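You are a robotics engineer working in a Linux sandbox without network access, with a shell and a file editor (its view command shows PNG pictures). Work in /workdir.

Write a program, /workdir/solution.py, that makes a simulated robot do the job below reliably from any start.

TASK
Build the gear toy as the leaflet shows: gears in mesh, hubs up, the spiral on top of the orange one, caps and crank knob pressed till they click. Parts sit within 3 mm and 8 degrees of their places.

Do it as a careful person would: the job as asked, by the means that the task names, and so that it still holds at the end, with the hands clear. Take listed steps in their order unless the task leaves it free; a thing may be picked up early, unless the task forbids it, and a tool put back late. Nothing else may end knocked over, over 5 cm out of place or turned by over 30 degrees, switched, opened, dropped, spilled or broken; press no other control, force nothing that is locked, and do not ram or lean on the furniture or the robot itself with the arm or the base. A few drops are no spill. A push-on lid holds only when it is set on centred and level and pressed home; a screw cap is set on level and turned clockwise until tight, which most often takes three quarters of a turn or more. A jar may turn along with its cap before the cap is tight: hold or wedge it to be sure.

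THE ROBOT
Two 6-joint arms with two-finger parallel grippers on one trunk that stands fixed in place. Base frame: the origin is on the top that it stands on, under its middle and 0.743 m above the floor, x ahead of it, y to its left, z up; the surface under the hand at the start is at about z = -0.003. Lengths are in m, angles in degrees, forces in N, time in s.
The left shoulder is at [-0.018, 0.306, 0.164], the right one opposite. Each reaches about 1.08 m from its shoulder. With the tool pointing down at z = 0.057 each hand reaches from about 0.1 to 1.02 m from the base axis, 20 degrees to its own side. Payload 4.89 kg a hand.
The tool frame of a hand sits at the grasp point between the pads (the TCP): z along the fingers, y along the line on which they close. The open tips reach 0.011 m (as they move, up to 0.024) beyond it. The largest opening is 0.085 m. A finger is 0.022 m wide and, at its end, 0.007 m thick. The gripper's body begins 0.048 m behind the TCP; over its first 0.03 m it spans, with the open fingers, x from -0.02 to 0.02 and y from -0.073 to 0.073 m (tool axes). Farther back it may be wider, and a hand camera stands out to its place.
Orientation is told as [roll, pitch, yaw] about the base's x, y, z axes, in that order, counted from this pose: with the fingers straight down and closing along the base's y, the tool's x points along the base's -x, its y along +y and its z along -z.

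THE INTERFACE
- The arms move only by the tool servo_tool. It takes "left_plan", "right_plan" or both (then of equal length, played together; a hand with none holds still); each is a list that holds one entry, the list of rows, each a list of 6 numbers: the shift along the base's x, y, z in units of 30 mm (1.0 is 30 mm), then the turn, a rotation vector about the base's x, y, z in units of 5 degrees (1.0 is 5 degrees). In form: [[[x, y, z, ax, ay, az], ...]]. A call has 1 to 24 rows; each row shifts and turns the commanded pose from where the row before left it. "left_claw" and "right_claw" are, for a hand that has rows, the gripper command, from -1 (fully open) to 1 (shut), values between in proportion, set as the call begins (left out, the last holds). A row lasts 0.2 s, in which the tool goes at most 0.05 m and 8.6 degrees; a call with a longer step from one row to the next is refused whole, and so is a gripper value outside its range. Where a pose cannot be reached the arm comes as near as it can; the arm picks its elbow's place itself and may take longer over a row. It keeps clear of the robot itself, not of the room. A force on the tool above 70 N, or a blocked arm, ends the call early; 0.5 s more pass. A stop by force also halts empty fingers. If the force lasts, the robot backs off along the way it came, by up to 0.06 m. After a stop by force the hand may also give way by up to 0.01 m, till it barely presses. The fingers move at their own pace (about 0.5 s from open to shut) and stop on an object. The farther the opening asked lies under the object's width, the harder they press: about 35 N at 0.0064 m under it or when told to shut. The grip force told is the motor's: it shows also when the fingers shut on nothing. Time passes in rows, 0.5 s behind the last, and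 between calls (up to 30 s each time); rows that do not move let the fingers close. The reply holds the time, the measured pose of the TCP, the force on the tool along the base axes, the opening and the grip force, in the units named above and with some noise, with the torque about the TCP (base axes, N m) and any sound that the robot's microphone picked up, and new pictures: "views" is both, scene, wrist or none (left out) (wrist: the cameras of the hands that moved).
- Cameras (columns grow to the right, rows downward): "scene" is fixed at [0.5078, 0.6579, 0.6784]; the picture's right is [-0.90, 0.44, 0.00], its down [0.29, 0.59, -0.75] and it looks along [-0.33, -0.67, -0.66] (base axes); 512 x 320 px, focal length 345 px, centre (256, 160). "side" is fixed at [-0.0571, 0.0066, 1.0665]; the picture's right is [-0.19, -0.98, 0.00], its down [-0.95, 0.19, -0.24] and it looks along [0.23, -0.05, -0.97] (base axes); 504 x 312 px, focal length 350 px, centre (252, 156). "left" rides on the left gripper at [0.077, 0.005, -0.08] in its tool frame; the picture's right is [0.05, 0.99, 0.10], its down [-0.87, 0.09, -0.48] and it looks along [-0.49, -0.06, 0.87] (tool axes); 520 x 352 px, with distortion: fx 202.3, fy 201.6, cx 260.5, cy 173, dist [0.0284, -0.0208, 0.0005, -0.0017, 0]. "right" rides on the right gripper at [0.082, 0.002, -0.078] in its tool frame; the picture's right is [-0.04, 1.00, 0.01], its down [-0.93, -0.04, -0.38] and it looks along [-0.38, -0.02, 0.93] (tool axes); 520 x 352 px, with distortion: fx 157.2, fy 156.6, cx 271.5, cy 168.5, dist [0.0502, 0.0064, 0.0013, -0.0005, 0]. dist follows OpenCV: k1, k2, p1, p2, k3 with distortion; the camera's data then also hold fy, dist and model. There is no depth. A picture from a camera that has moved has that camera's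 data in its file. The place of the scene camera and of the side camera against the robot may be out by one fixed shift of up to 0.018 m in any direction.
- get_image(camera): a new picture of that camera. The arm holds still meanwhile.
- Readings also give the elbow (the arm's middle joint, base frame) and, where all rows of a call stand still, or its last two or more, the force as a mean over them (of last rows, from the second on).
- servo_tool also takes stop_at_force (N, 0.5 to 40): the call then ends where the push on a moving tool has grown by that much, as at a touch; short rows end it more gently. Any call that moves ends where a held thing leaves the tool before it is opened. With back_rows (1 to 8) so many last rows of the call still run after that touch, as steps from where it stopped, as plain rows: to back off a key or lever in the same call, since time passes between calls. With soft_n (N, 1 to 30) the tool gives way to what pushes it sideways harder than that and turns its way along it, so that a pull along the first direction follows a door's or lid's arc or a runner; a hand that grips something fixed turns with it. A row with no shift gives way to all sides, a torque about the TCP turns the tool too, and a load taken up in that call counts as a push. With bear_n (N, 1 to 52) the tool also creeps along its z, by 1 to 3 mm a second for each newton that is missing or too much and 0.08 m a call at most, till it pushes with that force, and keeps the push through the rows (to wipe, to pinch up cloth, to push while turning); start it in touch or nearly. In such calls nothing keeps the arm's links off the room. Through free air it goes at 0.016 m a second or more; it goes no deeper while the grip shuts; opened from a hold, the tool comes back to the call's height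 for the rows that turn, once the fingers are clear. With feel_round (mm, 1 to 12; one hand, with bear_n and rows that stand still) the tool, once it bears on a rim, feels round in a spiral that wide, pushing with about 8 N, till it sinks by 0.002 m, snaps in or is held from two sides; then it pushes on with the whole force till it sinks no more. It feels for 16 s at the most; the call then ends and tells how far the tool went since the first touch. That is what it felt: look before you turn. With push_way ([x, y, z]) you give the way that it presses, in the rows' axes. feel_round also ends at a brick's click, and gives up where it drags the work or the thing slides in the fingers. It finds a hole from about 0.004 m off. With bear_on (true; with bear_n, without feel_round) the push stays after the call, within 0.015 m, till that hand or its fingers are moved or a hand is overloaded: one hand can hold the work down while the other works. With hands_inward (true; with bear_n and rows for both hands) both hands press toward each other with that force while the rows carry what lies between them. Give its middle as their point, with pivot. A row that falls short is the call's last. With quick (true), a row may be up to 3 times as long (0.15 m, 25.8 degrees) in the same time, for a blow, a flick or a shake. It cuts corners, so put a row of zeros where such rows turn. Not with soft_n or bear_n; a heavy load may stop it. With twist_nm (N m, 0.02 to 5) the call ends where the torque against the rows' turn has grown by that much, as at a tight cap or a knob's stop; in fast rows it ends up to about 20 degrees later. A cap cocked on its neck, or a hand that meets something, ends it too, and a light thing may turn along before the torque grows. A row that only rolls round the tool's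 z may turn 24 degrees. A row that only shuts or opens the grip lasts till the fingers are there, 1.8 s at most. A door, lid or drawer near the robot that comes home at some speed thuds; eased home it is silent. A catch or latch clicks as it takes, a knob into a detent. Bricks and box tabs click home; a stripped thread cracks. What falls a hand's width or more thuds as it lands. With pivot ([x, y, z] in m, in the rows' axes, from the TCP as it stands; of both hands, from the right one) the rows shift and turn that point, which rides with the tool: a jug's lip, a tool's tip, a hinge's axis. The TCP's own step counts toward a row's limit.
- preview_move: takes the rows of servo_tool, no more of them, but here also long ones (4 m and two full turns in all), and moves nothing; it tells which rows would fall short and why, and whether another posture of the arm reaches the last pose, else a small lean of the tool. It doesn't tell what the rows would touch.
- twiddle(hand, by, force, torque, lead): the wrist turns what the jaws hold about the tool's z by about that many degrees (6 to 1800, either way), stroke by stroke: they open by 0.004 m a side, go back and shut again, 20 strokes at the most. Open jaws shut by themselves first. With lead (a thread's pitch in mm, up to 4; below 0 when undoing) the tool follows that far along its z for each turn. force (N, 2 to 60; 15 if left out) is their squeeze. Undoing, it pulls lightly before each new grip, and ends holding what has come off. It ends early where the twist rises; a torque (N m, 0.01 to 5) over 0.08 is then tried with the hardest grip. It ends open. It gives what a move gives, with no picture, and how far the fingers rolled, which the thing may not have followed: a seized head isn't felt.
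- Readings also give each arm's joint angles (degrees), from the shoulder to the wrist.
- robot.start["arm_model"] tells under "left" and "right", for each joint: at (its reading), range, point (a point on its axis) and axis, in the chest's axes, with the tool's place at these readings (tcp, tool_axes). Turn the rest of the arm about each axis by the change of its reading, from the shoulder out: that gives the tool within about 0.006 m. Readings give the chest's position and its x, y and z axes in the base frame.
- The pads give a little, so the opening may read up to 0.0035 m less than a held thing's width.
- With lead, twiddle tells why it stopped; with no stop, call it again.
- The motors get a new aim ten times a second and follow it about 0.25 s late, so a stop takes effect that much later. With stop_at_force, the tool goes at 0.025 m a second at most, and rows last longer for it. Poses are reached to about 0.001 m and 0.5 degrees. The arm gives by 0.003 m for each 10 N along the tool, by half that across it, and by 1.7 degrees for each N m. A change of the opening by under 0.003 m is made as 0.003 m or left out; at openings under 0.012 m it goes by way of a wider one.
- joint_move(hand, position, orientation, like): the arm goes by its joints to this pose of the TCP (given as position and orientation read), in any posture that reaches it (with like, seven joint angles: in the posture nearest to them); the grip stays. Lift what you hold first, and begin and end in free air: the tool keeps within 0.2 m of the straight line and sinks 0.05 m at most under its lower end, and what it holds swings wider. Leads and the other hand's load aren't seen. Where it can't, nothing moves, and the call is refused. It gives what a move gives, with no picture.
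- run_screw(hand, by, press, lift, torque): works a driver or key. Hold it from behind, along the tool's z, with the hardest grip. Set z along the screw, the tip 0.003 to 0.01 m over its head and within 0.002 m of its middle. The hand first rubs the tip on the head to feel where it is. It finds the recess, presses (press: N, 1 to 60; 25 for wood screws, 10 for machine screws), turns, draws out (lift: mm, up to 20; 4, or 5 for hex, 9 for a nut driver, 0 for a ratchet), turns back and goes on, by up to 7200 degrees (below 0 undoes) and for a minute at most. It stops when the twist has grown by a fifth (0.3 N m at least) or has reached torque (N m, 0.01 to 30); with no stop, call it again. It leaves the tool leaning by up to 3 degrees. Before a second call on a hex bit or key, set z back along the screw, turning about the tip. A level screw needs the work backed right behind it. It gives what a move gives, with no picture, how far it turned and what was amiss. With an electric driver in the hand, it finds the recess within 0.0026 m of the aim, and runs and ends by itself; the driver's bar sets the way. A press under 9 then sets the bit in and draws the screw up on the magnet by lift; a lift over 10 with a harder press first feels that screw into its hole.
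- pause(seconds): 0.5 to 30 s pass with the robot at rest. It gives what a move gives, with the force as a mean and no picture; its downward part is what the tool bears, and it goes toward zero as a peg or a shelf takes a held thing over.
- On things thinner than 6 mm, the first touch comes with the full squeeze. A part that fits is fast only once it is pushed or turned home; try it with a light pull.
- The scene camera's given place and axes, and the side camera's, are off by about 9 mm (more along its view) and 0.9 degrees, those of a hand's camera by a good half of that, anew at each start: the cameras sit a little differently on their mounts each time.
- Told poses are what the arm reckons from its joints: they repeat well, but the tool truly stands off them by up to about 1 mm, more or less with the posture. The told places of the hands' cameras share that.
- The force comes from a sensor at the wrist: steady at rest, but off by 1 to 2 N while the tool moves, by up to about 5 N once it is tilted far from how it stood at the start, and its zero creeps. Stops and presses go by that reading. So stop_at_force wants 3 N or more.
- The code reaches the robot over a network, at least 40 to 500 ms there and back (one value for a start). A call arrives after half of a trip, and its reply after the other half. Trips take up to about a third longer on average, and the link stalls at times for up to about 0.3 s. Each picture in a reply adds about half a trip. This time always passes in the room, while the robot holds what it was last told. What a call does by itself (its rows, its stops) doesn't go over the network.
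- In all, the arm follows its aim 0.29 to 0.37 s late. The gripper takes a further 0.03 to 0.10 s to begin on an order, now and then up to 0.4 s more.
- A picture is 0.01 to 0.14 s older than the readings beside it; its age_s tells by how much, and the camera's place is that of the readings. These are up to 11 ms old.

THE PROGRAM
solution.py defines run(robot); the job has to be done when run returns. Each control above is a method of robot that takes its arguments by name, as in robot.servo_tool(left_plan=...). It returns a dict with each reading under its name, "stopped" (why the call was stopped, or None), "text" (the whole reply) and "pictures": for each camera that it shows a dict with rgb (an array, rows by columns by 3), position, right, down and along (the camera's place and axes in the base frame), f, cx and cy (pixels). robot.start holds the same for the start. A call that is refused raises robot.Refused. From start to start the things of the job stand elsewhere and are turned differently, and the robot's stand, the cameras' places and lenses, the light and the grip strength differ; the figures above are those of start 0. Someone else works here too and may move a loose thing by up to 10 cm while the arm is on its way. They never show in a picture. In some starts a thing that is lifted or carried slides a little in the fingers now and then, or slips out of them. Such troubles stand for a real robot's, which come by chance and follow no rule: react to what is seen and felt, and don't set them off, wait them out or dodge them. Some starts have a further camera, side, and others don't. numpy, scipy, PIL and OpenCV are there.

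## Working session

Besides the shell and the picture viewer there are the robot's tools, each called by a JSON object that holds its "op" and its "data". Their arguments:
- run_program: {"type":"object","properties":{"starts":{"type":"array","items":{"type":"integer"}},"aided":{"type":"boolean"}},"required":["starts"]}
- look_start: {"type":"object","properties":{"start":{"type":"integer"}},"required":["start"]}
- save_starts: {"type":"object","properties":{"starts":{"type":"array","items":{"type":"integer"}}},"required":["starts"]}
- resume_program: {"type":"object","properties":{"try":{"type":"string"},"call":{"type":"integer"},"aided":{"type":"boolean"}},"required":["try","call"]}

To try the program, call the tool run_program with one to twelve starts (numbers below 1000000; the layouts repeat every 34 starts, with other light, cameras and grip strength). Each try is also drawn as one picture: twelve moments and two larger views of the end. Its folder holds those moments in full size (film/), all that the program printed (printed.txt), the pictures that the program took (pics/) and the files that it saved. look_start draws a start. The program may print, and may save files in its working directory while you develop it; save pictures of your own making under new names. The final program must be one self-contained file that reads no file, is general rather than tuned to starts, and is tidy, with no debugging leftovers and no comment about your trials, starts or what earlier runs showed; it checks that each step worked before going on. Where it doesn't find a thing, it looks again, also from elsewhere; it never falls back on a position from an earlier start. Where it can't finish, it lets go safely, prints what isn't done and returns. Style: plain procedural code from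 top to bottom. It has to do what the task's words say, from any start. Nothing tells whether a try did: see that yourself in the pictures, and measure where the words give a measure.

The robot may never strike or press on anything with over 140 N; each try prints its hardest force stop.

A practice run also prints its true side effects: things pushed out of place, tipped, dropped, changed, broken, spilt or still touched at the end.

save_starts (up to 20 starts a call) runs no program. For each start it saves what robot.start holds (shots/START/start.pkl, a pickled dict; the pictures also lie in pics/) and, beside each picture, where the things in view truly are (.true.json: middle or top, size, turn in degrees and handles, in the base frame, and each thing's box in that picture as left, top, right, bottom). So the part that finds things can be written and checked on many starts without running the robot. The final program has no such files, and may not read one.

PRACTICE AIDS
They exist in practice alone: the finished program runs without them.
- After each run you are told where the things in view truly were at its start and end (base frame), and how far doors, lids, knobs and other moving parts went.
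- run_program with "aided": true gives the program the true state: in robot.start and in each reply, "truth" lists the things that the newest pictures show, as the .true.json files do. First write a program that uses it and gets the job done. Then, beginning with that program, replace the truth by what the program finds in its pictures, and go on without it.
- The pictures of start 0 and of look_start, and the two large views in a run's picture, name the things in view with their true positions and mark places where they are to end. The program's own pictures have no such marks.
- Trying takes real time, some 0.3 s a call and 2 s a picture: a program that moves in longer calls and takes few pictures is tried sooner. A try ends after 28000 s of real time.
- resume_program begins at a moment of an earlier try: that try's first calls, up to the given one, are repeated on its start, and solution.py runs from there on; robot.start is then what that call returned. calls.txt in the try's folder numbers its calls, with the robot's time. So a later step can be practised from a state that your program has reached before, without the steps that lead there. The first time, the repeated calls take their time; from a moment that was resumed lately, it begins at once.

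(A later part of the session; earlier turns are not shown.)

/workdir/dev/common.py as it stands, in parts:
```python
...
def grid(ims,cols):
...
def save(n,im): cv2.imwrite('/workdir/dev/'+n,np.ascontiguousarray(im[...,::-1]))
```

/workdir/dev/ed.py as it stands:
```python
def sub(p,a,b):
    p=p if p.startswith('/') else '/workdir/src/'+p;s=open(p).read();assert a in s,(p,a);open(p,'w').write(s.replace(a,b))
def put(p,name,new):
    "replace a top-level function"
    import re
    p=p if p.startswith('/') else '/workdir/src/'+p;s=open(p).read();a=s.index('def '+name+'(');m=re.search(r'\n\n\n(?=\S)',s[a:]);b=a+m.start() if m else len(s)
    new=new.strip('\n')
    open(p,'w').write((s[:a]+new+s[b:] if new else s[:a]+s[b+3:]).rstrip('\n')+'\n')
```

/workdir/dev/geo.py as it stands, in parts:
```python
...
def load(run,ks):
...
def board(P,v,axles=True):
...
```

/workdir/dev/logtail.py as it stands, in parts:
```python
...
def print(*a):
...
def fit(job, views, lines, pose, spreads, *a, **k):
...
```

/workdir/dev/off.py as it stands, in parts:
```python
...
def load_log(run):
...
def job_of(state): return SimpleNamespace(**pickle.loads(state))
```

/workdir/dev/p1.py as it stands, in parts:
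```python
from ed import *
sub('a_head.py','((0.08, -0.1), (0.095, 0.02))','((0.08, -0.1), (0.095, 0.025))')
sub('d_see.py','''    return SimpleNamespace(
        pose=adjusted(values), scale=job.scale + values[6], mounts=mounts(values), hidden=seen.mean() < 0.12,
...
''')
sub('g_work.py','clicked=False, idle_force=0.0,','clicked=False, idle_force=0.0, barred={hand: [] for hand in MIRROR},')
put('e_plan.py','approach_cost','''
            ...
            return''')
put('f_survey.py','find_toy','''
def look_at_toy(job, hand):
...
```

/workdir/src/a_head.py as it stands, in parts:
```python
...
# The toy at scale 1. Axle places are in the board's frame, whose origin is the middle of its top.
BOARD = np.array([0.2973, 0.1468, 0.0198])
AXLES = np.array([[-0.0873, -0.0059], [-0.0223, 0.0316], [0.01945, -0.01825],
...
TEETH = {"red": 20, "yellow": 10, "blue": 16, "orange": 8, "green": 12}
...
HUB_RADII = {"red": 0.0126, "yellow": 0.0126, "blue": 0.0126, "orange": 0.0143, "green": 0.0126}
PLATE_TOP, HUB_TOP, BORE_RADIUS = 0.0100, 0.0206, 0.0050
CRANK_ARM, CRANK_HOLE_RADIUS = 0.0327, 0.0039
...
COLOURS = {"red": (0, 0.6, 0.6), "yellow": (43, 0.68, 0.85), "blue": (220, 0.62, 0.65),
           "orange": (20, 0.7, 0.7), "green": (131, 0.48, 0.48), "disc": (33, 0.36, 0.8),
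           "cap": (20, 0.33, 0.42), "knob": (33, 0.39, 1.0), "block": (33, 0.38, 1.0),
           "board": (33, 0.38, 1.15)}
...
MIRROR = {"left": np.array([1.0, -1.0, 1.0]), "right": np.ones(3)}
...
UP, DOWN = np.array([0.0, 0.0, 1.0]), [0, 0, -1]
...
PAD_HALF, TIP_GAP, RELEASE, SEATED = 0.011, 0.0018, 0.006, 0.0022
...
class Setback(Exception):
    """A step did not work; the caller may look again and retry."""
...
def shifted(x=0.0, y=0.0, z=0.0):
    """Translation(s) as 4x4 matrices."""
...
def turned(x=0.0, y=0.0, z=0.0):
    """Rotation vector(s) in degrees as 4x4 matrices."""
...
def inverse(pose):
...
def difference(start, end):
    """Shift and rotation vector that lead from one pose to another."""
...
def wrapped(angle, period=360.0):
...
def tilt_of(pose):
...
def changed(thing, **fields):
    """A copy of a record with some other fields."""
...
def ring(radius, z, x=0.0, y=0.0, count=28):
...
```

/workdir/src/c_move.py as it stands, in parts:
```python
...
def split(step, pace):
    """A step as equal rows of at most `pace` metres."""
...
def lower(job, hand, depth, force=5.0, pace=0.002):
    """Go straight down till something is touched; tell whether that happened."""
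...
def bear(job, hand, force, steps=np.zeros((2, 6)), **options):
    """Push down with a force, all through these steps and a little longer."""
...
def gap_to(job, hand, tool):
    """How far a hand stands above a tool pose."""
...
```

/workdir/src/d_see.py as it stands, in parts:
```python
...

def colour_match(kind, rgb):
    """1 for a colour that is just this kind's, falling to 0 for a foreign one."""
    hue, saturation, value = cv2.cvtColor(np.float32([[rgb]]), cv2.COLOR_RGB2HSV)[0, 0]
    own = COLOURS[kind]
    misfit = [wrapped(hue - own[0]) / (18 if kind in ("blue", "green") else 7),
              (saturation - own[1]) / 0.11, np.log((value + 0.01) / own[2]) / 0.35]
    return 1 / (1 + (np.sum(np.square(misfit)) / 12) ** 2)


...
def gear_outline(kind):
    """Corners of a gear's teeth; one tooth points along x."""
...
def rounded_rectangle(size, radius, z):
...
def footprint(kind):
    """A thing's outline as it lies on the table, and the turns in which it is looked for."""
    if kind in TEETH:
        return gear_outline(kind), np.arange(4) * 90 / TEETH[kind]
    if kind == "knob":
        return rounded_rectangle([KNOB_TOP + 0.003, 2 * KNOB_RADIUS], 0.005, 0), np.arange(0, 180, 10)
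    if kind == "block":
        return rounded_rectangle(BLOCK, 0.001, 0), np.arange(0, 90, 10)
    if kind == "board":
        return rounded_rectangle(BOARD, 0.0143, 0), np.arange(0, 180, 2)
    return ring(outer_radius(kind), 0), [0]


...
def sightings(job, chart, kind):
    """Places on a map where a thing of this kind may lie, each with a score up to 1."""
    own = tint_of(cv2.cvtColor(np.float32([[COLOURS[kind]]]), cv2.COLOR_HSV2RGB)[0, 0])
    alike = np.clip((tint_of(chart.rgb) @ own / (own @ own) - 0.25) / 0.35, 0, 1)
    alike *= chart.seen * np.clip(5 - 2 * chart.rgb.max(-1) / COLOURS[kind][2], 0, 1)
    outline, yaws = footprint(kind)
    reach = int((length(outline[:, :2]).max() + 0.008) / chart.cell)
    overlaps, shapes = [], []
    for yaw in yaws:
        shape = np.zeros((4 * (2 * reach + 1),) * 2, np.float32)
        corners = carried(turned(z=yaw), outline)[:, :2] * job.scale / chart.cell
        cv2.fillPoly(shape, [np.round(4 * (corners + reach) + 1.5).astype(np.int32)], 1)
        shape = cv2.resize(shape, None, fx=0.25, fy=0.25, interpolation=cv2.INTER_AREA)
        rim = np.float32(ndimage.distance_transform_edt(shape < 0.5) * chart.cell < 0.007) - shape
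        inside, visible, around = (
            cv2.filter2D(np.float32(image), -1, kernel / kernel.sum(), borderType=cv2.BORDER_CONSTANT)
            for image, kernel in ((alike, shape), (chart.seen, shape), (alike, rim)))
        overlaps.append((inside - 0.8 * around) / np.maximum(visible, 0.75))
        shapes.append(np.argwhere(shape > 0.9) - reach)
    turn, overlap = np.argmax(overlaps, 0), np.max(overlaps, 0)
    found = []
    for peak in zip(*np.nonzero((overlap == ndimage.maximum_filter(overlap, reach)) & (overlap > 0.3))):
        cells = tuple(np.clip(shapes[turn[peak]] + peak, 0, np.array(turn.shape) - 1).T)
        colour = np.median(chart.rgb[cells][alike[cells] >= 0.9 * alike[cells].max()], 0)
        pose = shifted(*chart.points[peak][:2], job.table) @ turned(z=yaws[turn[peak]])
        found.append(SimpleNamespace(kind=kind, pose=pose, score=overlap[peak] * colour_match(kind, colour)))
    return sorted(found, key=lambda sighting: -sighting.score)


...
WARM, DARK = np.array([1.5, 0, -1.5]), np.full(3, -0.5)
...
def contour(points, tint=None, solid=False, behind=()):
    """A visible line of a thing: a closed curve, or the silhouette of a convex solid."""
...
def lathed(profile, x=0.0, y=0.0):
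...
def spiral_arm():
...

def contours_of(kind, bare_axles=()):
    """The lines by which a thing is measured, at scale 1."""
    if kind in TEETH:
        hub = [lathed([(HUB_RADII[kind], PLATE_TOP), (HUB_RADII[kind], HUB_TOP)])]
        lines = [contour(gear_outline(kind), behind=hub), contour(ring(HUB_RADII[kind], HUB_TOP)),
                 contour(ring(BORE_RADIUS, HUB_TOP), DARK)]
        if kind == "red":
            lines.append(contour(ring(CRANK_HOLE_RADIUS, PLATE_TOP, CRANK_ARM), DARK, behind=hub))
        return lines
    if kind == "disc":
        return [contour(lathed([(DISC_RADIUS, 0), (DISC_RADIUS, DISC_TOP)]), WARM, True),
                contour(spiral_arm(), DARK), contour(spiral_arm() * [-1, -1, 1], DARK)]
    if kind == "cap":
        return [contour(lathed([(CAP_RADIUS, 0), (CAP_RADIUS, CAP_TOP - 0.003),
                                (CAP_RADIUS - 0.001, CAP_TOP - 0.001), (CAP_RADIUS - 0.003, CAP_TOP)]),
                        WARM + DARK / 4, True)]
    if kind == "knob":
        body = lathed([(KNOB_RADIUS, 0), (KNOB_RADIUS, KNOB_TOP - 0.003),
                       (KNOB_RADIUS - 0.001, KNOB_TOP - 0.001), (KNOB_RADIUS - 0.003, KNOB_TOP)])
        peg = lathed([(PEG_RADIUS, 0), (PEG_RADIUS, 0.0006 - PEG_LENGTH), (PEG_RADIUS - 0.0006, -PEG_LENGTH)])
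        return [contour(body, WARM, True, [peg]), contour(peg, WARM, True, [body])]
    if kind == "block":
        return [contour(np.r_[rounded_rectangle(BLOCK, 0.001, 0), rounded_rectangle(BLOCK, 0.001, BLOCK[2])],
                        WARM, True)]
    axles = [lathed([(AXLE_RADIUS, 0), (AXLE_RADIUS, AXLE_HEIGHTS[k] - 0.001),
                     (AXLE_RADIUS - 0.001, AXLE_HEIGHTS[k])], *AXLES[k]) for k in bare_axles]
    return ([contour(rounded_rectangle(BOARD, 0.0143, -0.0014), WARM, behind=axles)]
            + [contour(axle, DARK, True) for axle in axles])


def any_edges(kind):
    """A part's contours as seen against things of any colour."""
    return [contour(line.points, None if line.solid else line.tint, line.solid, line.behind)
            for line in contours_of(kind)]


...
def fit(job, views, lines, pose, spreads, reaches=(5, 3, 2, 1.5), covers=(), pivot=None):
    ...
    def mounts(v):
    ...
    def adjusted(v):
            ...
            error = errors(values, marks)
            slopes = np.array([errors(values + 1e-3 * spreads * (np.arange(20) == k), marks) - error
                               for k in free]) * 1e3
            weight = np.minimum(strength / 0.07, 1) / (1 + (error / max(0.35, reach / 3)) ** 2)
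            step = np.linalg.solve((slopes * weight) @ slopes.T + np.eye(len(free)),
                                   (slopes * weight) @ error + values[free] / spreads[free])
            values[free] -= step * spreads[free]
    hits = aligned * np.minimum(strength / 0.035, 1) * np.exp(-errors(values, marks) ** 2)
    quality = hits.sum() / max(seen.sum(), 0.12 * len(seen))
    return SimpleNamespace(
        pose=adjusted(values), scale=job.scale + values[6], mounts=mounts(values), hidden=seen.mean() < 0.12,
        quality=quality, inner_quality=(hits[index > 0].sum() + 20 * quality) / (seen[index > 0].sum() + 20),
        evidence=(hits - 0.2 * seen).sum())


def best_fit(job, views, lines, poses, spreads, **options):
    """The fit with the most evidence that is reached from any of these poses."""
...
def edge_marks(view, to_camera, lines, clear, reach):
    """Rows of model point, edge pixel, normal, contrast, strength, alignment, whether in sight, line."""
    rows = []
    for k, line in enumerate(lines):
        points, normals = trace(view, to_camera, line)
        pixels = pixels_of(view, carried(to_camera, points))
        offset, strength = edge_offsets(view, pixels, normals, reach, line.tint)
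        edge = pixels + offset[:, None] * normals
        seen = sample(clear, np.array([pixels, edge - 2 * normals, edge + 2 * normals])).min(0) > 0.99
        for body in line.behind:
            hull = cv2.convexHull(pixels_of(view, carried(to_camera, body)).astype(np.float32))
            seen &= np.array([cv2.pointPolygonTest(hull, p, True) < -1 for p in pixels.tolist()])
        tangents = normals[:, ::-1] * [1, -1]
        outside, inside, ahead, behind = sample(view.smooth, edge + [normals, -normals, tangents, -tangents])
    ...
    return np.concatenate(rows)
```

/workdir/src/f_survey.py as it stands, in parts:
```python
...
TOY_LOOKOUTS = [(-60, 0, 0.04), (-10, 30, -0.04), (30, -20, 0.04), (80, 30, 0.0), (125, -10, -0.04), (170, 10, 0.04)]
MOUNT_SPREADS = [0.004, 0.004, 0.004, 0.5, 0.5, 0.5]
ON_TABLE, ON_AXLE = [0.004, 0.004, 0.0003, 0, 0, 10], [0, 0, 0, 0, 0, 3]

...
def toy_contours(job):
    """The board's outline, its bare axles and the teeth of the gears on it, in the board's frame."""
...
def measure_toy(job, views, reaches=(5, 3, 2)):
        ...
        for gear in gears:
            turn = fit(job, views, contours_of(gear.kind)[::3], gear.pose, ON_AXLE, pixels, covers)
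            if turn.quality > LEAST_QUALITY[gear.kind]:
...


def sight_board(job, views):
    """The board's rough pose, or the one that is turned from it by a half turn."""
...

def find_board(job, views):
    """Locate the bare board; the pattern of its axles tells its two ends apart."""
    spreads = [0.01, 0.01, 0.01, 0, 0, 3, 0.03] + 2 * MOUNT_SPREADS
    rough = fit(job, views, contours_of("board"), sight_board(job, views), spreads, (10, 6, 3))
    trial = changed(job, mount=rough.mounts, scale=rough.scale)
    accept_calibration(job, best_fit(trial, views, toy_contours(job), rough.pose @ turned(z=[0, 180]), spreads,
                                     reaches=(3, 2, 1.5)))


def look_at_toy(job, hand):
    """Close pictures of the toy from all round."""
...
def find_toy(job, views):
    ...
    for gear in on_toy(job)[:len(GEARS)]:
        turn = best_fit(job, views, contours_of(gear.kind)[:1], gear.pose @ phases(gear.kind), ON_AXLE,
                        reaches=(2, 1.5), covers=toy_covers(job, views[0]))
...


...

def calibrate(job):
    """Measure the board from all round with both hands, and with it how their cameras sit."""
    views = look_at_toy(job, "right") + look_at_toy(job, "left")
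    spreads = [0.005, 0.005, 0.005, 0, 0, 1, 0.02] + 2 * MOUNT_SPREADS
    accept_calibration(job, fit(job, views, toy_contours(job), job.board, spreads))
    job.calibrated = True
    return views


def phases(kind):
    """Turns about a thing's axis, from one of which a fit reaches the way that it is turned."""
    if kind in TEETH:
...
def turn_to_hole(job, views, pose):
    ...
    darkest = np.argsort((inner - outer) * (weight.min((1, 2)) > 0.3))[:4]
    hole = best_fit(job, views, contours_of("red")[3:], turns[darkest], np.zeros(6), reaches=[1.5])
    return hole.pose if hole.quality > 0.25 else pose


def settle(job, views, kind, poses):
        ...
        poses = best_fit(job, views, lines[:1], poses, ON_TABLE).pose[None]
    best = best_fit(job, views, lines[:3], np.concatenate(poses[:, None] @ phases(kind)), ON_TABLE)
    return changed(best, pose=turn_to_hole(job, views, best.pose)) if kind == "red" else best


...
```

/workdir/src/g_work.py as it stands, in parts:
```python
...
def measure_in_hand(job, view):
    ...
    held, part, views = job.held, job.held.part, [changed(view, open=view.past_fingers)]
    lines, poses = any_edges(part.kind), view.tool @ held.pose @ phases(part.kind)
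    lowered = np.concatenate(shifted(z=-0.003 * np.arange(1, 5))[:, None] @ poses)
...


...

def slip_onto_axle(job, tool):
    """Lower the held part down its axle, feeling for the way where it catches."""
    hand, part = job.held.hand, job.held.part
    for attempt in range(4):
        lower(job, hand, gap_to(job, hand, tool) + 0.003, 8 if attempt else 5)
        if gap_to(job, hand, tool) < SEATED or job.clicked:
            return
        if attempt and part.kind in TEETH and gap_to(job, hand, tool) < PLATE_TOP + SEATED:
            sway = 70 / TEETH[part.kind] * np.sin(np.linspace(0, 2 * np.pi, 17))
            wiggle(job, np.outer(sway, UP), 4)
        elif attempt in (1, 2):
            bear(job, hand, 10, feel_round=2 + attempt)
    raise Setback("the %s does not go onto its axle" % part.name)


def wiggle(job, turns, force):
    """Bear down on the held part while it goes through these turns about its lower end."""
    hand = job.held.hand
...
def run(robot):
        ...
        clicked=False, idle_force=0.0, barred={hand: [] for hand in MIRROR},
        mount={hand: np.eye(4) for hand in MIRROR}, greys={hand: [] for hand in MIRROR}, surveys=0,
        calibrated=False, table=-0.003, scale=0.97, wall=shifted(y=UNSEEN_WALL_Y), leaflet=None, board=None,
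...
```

```bash
cd /workdir/dev; python - <<'E'
from ed import *
sub('d_see.py','''    return ([contour(rounded_rectangle(BOARD, 0.0143, -0.0014), WARM, behind=axles)]
            + [contour(axle, DARK, True) for axle in axles])
''','''    rim, foot = (rounded_rectangle(BOARD, BOARD_CORNER, z) for z in (-0.0014, -BOARD[2]))
    return [contour(rim, WARM, behind=axles + [foot])] + [contour(axle, DARK, True) for axle in axles]
''')
sub('d_see.py','rounded_rectangle(BOARD, 0.0143, 0)','rounded_rectangle(BOARD, BOARD_CORNER, 0)')
sub('a_head.py','BOARD = np.array([0.2973, 0.1468, 0.0198])','BOARD, BOARD_CORNER = np.array([0.2973, 0.1468, 0.0198]), 0.0143')
put('g_work.py','slip_onto_axle','''
def slip_onto_axle(job, tool):
    """Lower the held part down its axle, feeling for the way where it catches on the tip or on teeth."""
    hand, part = job.held.hand, job.held.part
    for attempt in range(4):
        lower(job, hand, gap_to(job, hand, tool) + 0.003, 8 if attempt else 5)
        if gap_to(job, hand, tool) < SEATED or job.clicked:
            return
        if attempt == 0:
            bear(job, hand, 10)
        elif part.kind in TEETH and gap_to(job, hand, tool) < PLATE_TOP + SEATED:
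            sway = 70 / TEETH[part.kind] * np.sin(np.linspace(0, 2 * np.pi, 17))
            wiggle(job, np.outer(sway, UP), 4)
        elif attempt == 1:
            bear(job, hand, 10, feel_round=3)
    raise Setback("the %s does not go onto its axle" % part.name)
''')
E
cat > t18.py <<'E'
from off import *
import re
for r in '022_start10 023_start10 023_start4 023_start5 023_start9 024_start22 024_start26'.split():
    m=re.search(r'(\d+) (\w+) slipped',open(f'/workdir/runs/{r}/printed.txt').read());t,kind=float(m[1]),m[2]
    VV,F=pickle.load(open(f'/workdir/runs/{r}/log.pkl','rb'))
    a=[(v['t'],x['centre'],x['yaw'],x['tilt'],round(180-tilt_of(v['tool']))) for v in VV for x in v['truth'] or [] if kind in x['name']]
    print(r,kind,[x for x in a if x[0]<t][-1],[x[:4] for x in a if x[0]>t][0])
E
python t18.py
```

```text
022_start10 green (292.5, [0.092, 0.081, 0.006], 5.0, 0, 0) (314.4, [0.094, 0.082, 0.006], 5.0, 0)
023_start10 red (131.2, [0.129, 0.256, 0.006], -147.0, 0, 20) (147.4, [0.123, 0.26, 0.006], -139.0, 0)
023_start4 yellow (182.9, [0.234, -0.244, 0.08], -2.0, 0, 0) (191.7, [0.307, -0.14, 0.0], -4.0, 0)
023_start5 red (139.2, [0.186, 0.272, 0.009], -105.0, 0, 20) (152.6, [0.178, 0.273, 0.009], -106.0, 0)
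023_start9 orange (354.3, [0.323, 0.153, 0.004], -178.0, 0, 0) (367.6, [0.326, 0.156, 0.004], -171.0, 0)
024_start22 yellow (177.8, [0.101, -0.105, 0.008], -50.0, 0, 0) (795.3, [0.102, -0.068, 0.008], 54.0, 180)
024_start26 yellow (203.1, [0.172, -0.065, 0.009], 132.0, 0, 0) (222.2, [0.171, -0.064, 0.009], 125.0, 0)
```

```bash
cd /workdir/dev; cat > t19.py <<'E'
from off import *
np.set_printoptions(precision=2,suppress=True,linewidth=200)
MM=np.array([1e3]*3+[1]*3)
M=lambda m:[difference(np.eye(4),x)*MM for x in m.values()]
V,F=load_log('024_start6')
for k in range(8): print(k,F[k]['who'],*M(F[k]['result'].mounts),round(F[k]['result'].scale,3),F[k]['result'].pose[:3,3]*1e3)
f=F[7];job=job_of(f['state']);vs=[V[k] for k in f['views']]
for reaches in ((5,3,2,1.5),(10,6,4,3,2,1.5)):
    r=fit(job,vs,toy_contours(job),f['pose'],f['spreads'],reaches);print(reaches,*M(r.mounts),r.quality,r.inner_quality)
    j=changed(job,mount=r.mounts,scale=r.scale)
    print([round(float(fit(j,[v],toy_contours(job),r.pose,np.zeros(6),[1.5]).inner_quality),2) for v in vs])
E
python t19.py
```

```text
0 find_board [-3.16  2.34  2.72  0.02  0.11  0.38] [-2.99 -0.07  0.1  -0.08  0.4  -0.43] 1.002 [ 306.28 -126.07   11.68]
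1 find_board [-4.31  2.36  2.2  -0.03  0.19  0.43] [-3.07 -0.7   0.39 -0.17  0.43 -0.49] 0.997 [ 306.18 -126.07   12.68]
2 find_board [-0.88  1.15  3.45 -0.17 -0.19  0.3 ] [-2.92 -0.21  0.02 -0.12  0.42 -0.52] 0.999 [ 306.24 -125.99   12.77]
3 calibrate [-3.83 -1.81  0.9  -0.89  0.35  0.29] [-7.33 -2.27 -0.52 -0.3   0.67 -0.94] 1.028 [ 303.1  -126.47    8.13]
4 find_board [-11.5    7.01   1.52   0.45   0.79   0.87] [-2.61 -1.6   2.78 -0.18  0.29 -0.34] 1.001 [ 294.   -182.06    9.56]
5 find_board [-13.73   8.65   0.68   0.63   1.03   0.95] [-3.32 -1.75  3.08 -0.19  0.37 -0.34] 0.998 [ 294.07 -182.18    9.74]
6 find_board [-12.69   9.04   0.24   0.7    1.02   0.85] [-3.14 -1.25  2.64 -0.14  0.36 -0.38] 1.0 [ 294.06 -182.17   10.11]
7 calibrate [-5.09  8.17  5.17  1.55  0.76 -0.36] [-3.72 -1.34  1.38 -0.21  0.54 -0.52] 0.992 [ 293.51 -181.73   13.41]
(5, 3, 2, 1.5) [-3.78  8.6   3.3   1.49  0.33 -0.53] [-3.79 -1.21  0.88 -0.22  0.56 -0.52] 0.5615740312626389 0.43604779466146754
[0.77, 0.84, 0.79, 0.78, 0.77, 0.78, 0.17, 0.12, 0.23, 0.06, 0.27, 0.13]
(10, 6, 4, 3, 2, 1.5) [-0.82 -0.58  4.27 -0.33 -0.25  0.23] [-3.44 -1.38  1.42 -0.22  0.48 -0.49] 0.8196970761254609 0.7682745576914292
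[0.72, 0.81, 0.82, 0.72, 0.78, 0.74, 0.75, 0.86, 0.87, 0.77, 0.79, 0.68]
```

```bash
cd /workdir; cp -r src dev/src_024; cd dev; python - <<'E'
from ed import *
# ---------- calibration
put('f_survey.py','accept_calibration','''
def accept_calibration(job, result, views):
    """Take over a measurement of the board and the cameras' mounts, if it holds in each hand's pictures."""
    trial = changed(job, mount=result.mounts, scale=result.scale)
    checks = [fit(trial, [view for view in views if view.hand == hand], toy_contours(job), result.pose, FIXED, [1.5])
              for hand in {view.hand for view in views}]
    if any(check.quality < 0.45 or check.inner_quality < 0.35 for check in checks + [result]):
        raise Setback("the board could not be measured")
    job.mount, job.scale, job.board = result.mounts, result.scale, result.pose
    job.table = job.board[2, 3] - BOARD[2] * job.scale
''')
put('f_survey.py','find_board','''
def find_board(job, views):
    """Locate the bare board; the pattern of its axles tells its two ends apart."""
    job.mount = TOLD_MOUNTS
    spreads = [0.01, 0.01, 0.01, 0, 0, 3, 0.03] + 2 * MOUNT_SPREADS
    rough = fit(job, views, contours_of("board"), sight_board(job, views), spreads, (10, 6, 3))
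    trial = changed(job, mount=rough.mounts, scale=rough.scale)
    result = best_fit(trial, views, toy_contours(job), rough.pose @ turned(z=[0, 180]), spreads, reaches=(3, 2, 1.5))
    accept_calibration(job, result, [])
''')
put('f_survey.py','calibrate','''
def calibrate(job):
    """Measure the board from all round with both hands, and with it how their cameras sit."""
    views = look_at_toy(job, "right") + look_at_toy(job, "left")
    spreads = [0.005, 0.005, 0.005, 0, 0, 1, 0.02] + 2 * MOUNT_SPREADS
    results = [fit(changed(job, mount=mount), views, toy_contours(job), job.board, spreads, (12, 8, 5, 3, 2, 1.5))
               for mount in (job.mount, TOLD_MOUNTS)]
    accept_calibration(job, max(results, key=lambda result: result.evidence), views)
    job.calibrated = True
    return views
''')
sub('f_survey.py','''MOUNT_SPREADS = [0.004, 0.004, 0.004, 0.5, 0.5, 0.5]
ON_TABLE, ON_AXLE = [0.004, 0.004, 0.0003, 0, 0, 10], [0, 0, 0, 0, 0, 3]''','''TOLD_MOUNTS = {hand: np.eye(4) for hand in MIRROR}
# How far a fit may shift and turn a camera on its mount, and a thing by where it is.
MOUNT_SPREADS = [0.004, 0.004, 0.004, 0.5, 0.5, 0.5]
FIXED, ON_AXLE, ON_TABLE = [0, 0, 0, 0, 0, 0], [0, 0, 0, 0, 0, 3], [0.004, 0.004, 0.0003, 0, 0, 10]
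ON_ANY_LEVEL, ANYHOW = [0.004, 0.004, 0.004, 0, 0, 10], [0.004, 0.004, 0.004, 10, 10, 10]''')
sub('f_survey.py','contours_of(gear.kind)[::3]','plate_contours(gear.kind)')
sub('f_survey.py','contours_of(gear.kind)[:1]','plate_contours(gear.kind)[:1]')
sub('f_survey.py','contours_of("red")[3:], turns[darkest], np.zeros(6)','plate_contours("red")[1:], turns[darkest], FIXED')
sub('g_work.py','mount={hand: np.eye(4) for hand in MIRROR}','mount=TOLD_MOUNTS')
# ---------- contours
put('d_see.py','contour','''
def contour(points, tint=None, solid=False, behind=(), facing=1):
    """A line of a thing: the silhouette of a convex solid, or a closed curve that faces up or down."""
    return SimpleNamespace(points=points, tint=tint, solid=solid, behind=behind, facing=facing)
''')
sub('d_see.py','''def contours_of(kind, bare_axles=()):
    """The lines by which a thing is measured, at scale 1."""
    if kind in TEETH:
        hub = [lathed([(HUB_RADII[kind], PLATE_TOP), (HUB_RADII[kind], HUB_TOP)])]
        lines = [contour(gear_outline(kind), behind=hub), contour(ring(HUB_RADII[kind], HUB_TOP)),
                 contour(ring(BORE_RADIUS, HUB_TOP), DARK)]
        if kind == "red":
            lines.append(contour(ring(CRANK_HOLE_RADIUS, PLATE_TOP, CRANK_ARM), DARK, behind=hub))
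        return lines
''','''def plate_contours(kind):
    """The lines on top of a gear's plate: its teeth, and the red one's crank hole."""
    hub = [lathed([(HUB_RADII[kind], PLATE_TOP), (HUB_RADII[kind], HUB_TOP)])]
    hole = contour(ring(CRANK_HOLE_RADIUS, PLATE_TOP, CRANK_ARM), DARK, behind=hub)
    return [contour(gear_outline(kind), behind=hub)] + [hole] * (kind == "red")


def contours_of(kind, bare_axles=()):
    """The lines by which a thing is measured, at scale 1."""
    bore_below = contour(ring(BORE_RADIUS, 0), DARK, facing=-1)
    if kind in TEETH:
        return [contour(ring(HUB_RADII[kind], HUB_TOP)), contour(ring(BORE_RADIUS, HUB_TOP), DARK),
                contour(gear_outline(kind) * [1, 1, 0], facing=-1), bore_below] + plate_contours(kind)
''')
sub('d_see.py','contour(spiral_arm() * [-1, -1, 1], DARK)]','contour(spiral_arm() * [-1, -1, 1], DARK), bore_below]')
sub('d_see.py','WARM + DARK / 4, True)]','WARM + DARK / 4, True), bore_below]')
put('d_see.py','any_edges','''
def any_edges(kind):
    """A part's contours as seen against things of any colour."""
    return [changed(line, tint=None) if line.solid else line for line in contours_of(kind)]
''')
sub('d_see.py','''    rows = []
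    for k, line in enumerate(lines):
        points, normals''','''    rows, eye = [np.zeros((0, 12))], inverse(to_camera)[:3, 3]
    for k, line in enumerate(lines):
        if not line.solid and (eye[2] - line.points[0, 2]) * line.facing < 0:
            continue
        points, normals''')
sub('d_see.py','''    quality = hits.sum() / max(seen.sum(), 0.12 * len(seen))
    return SimpleNamespace(
        pose=adjusted(values), scale=job.scale + values[6], mounts=mounts(values), hidden=seen.mean() < 0.12,
''','''    fewest = 0.12 * len(seen) + 1
    quality = hits.sum() / max(seen.sum(), fewest)
    return SimpleNamespace(
        pose=adjusted(values), scale=job.scale + values[6], mounts=mounts(values), hidden=seen.sum() < fewest,
''')
sub('f_survey.py','lines[:3], np.concatenate','lines[:5], np.concatenate')
# ---------- colours
put('d_see.py','colour_match','''
def colour_misfit(kind, rgb):
    """Squared distance of colours from this kind's own, in units of their usual scatter."""
    hsv = cv2.cvtColor(np.float32(rgb).reshape(1, -1, 3), cv2.COLOR_RGB2HSV).reshape(rgb.shape)
    hue, saturation, value = COLOURS[kind]
    return ((wrapped(hsv[..., 0] - hue) / (18 if kind in ("blue", "green") else 7)) ** 2
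            + ((hsv[..., 1] - saturation) / 0.11) ** 2 + (np.log((hsv[..., 2] + 0.01) / value) / 0.35) ** 2)
''')
sub('d_see.py','''        pose = shifted(*chart.points[peak][:2], job.table) @ turned(z=yaws[turn[peak]])
        found.append(SimpleNamespace(kind=kind, pose=pose, score=overlap[peak] * colour_match(kind, colour)))
''','''        found.append(SimpleNamespace(pose=shifted(*chart.points[peak][:2], job.table) @ turned(z=yaws[turn[peak]]),
                                     score=overlap[peak] / (1 + (colour_misfit(kind, colour) / 12) ** 2)))
''')
E
cat > t18.py <<'E'
from off import *
PAL={'red':(255,0,0),'yellow':(255,255,0),'blue':(0,0,255),'orange':(255,128,0),'green':(0,255,0),'cap':(255,0,255),'disc':(150,150,150),'board':(200,200,200)}
ims=[]
for r,k in (('024_start20',15),('024_start22',19),('024_start14',12),('024_start6',20),('024_start26',76),('023_start3',13),('023_start11',60),('024_start19',70)):
    V,F=load_log(r);v=V[k]
    m=np.array([colour_misfit(c,v.smooth) for c in PAL]);grey=(np.ptp(v.smooth,axis=-1)/(v.smooth.max(-1)+.04)/.11)**2
    im=np.uint8(list(PAL.values()))[m.argmin(0)]*(m.min(0)<np.minimum(grey,16))[...,None]
    ims+=[cv2.resize(x,(390,264)) for x in (v.raw,np.uint8(im))]
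save('a.png',grid(ims,4))
E
python t18.py
```

```text
(no output)
```

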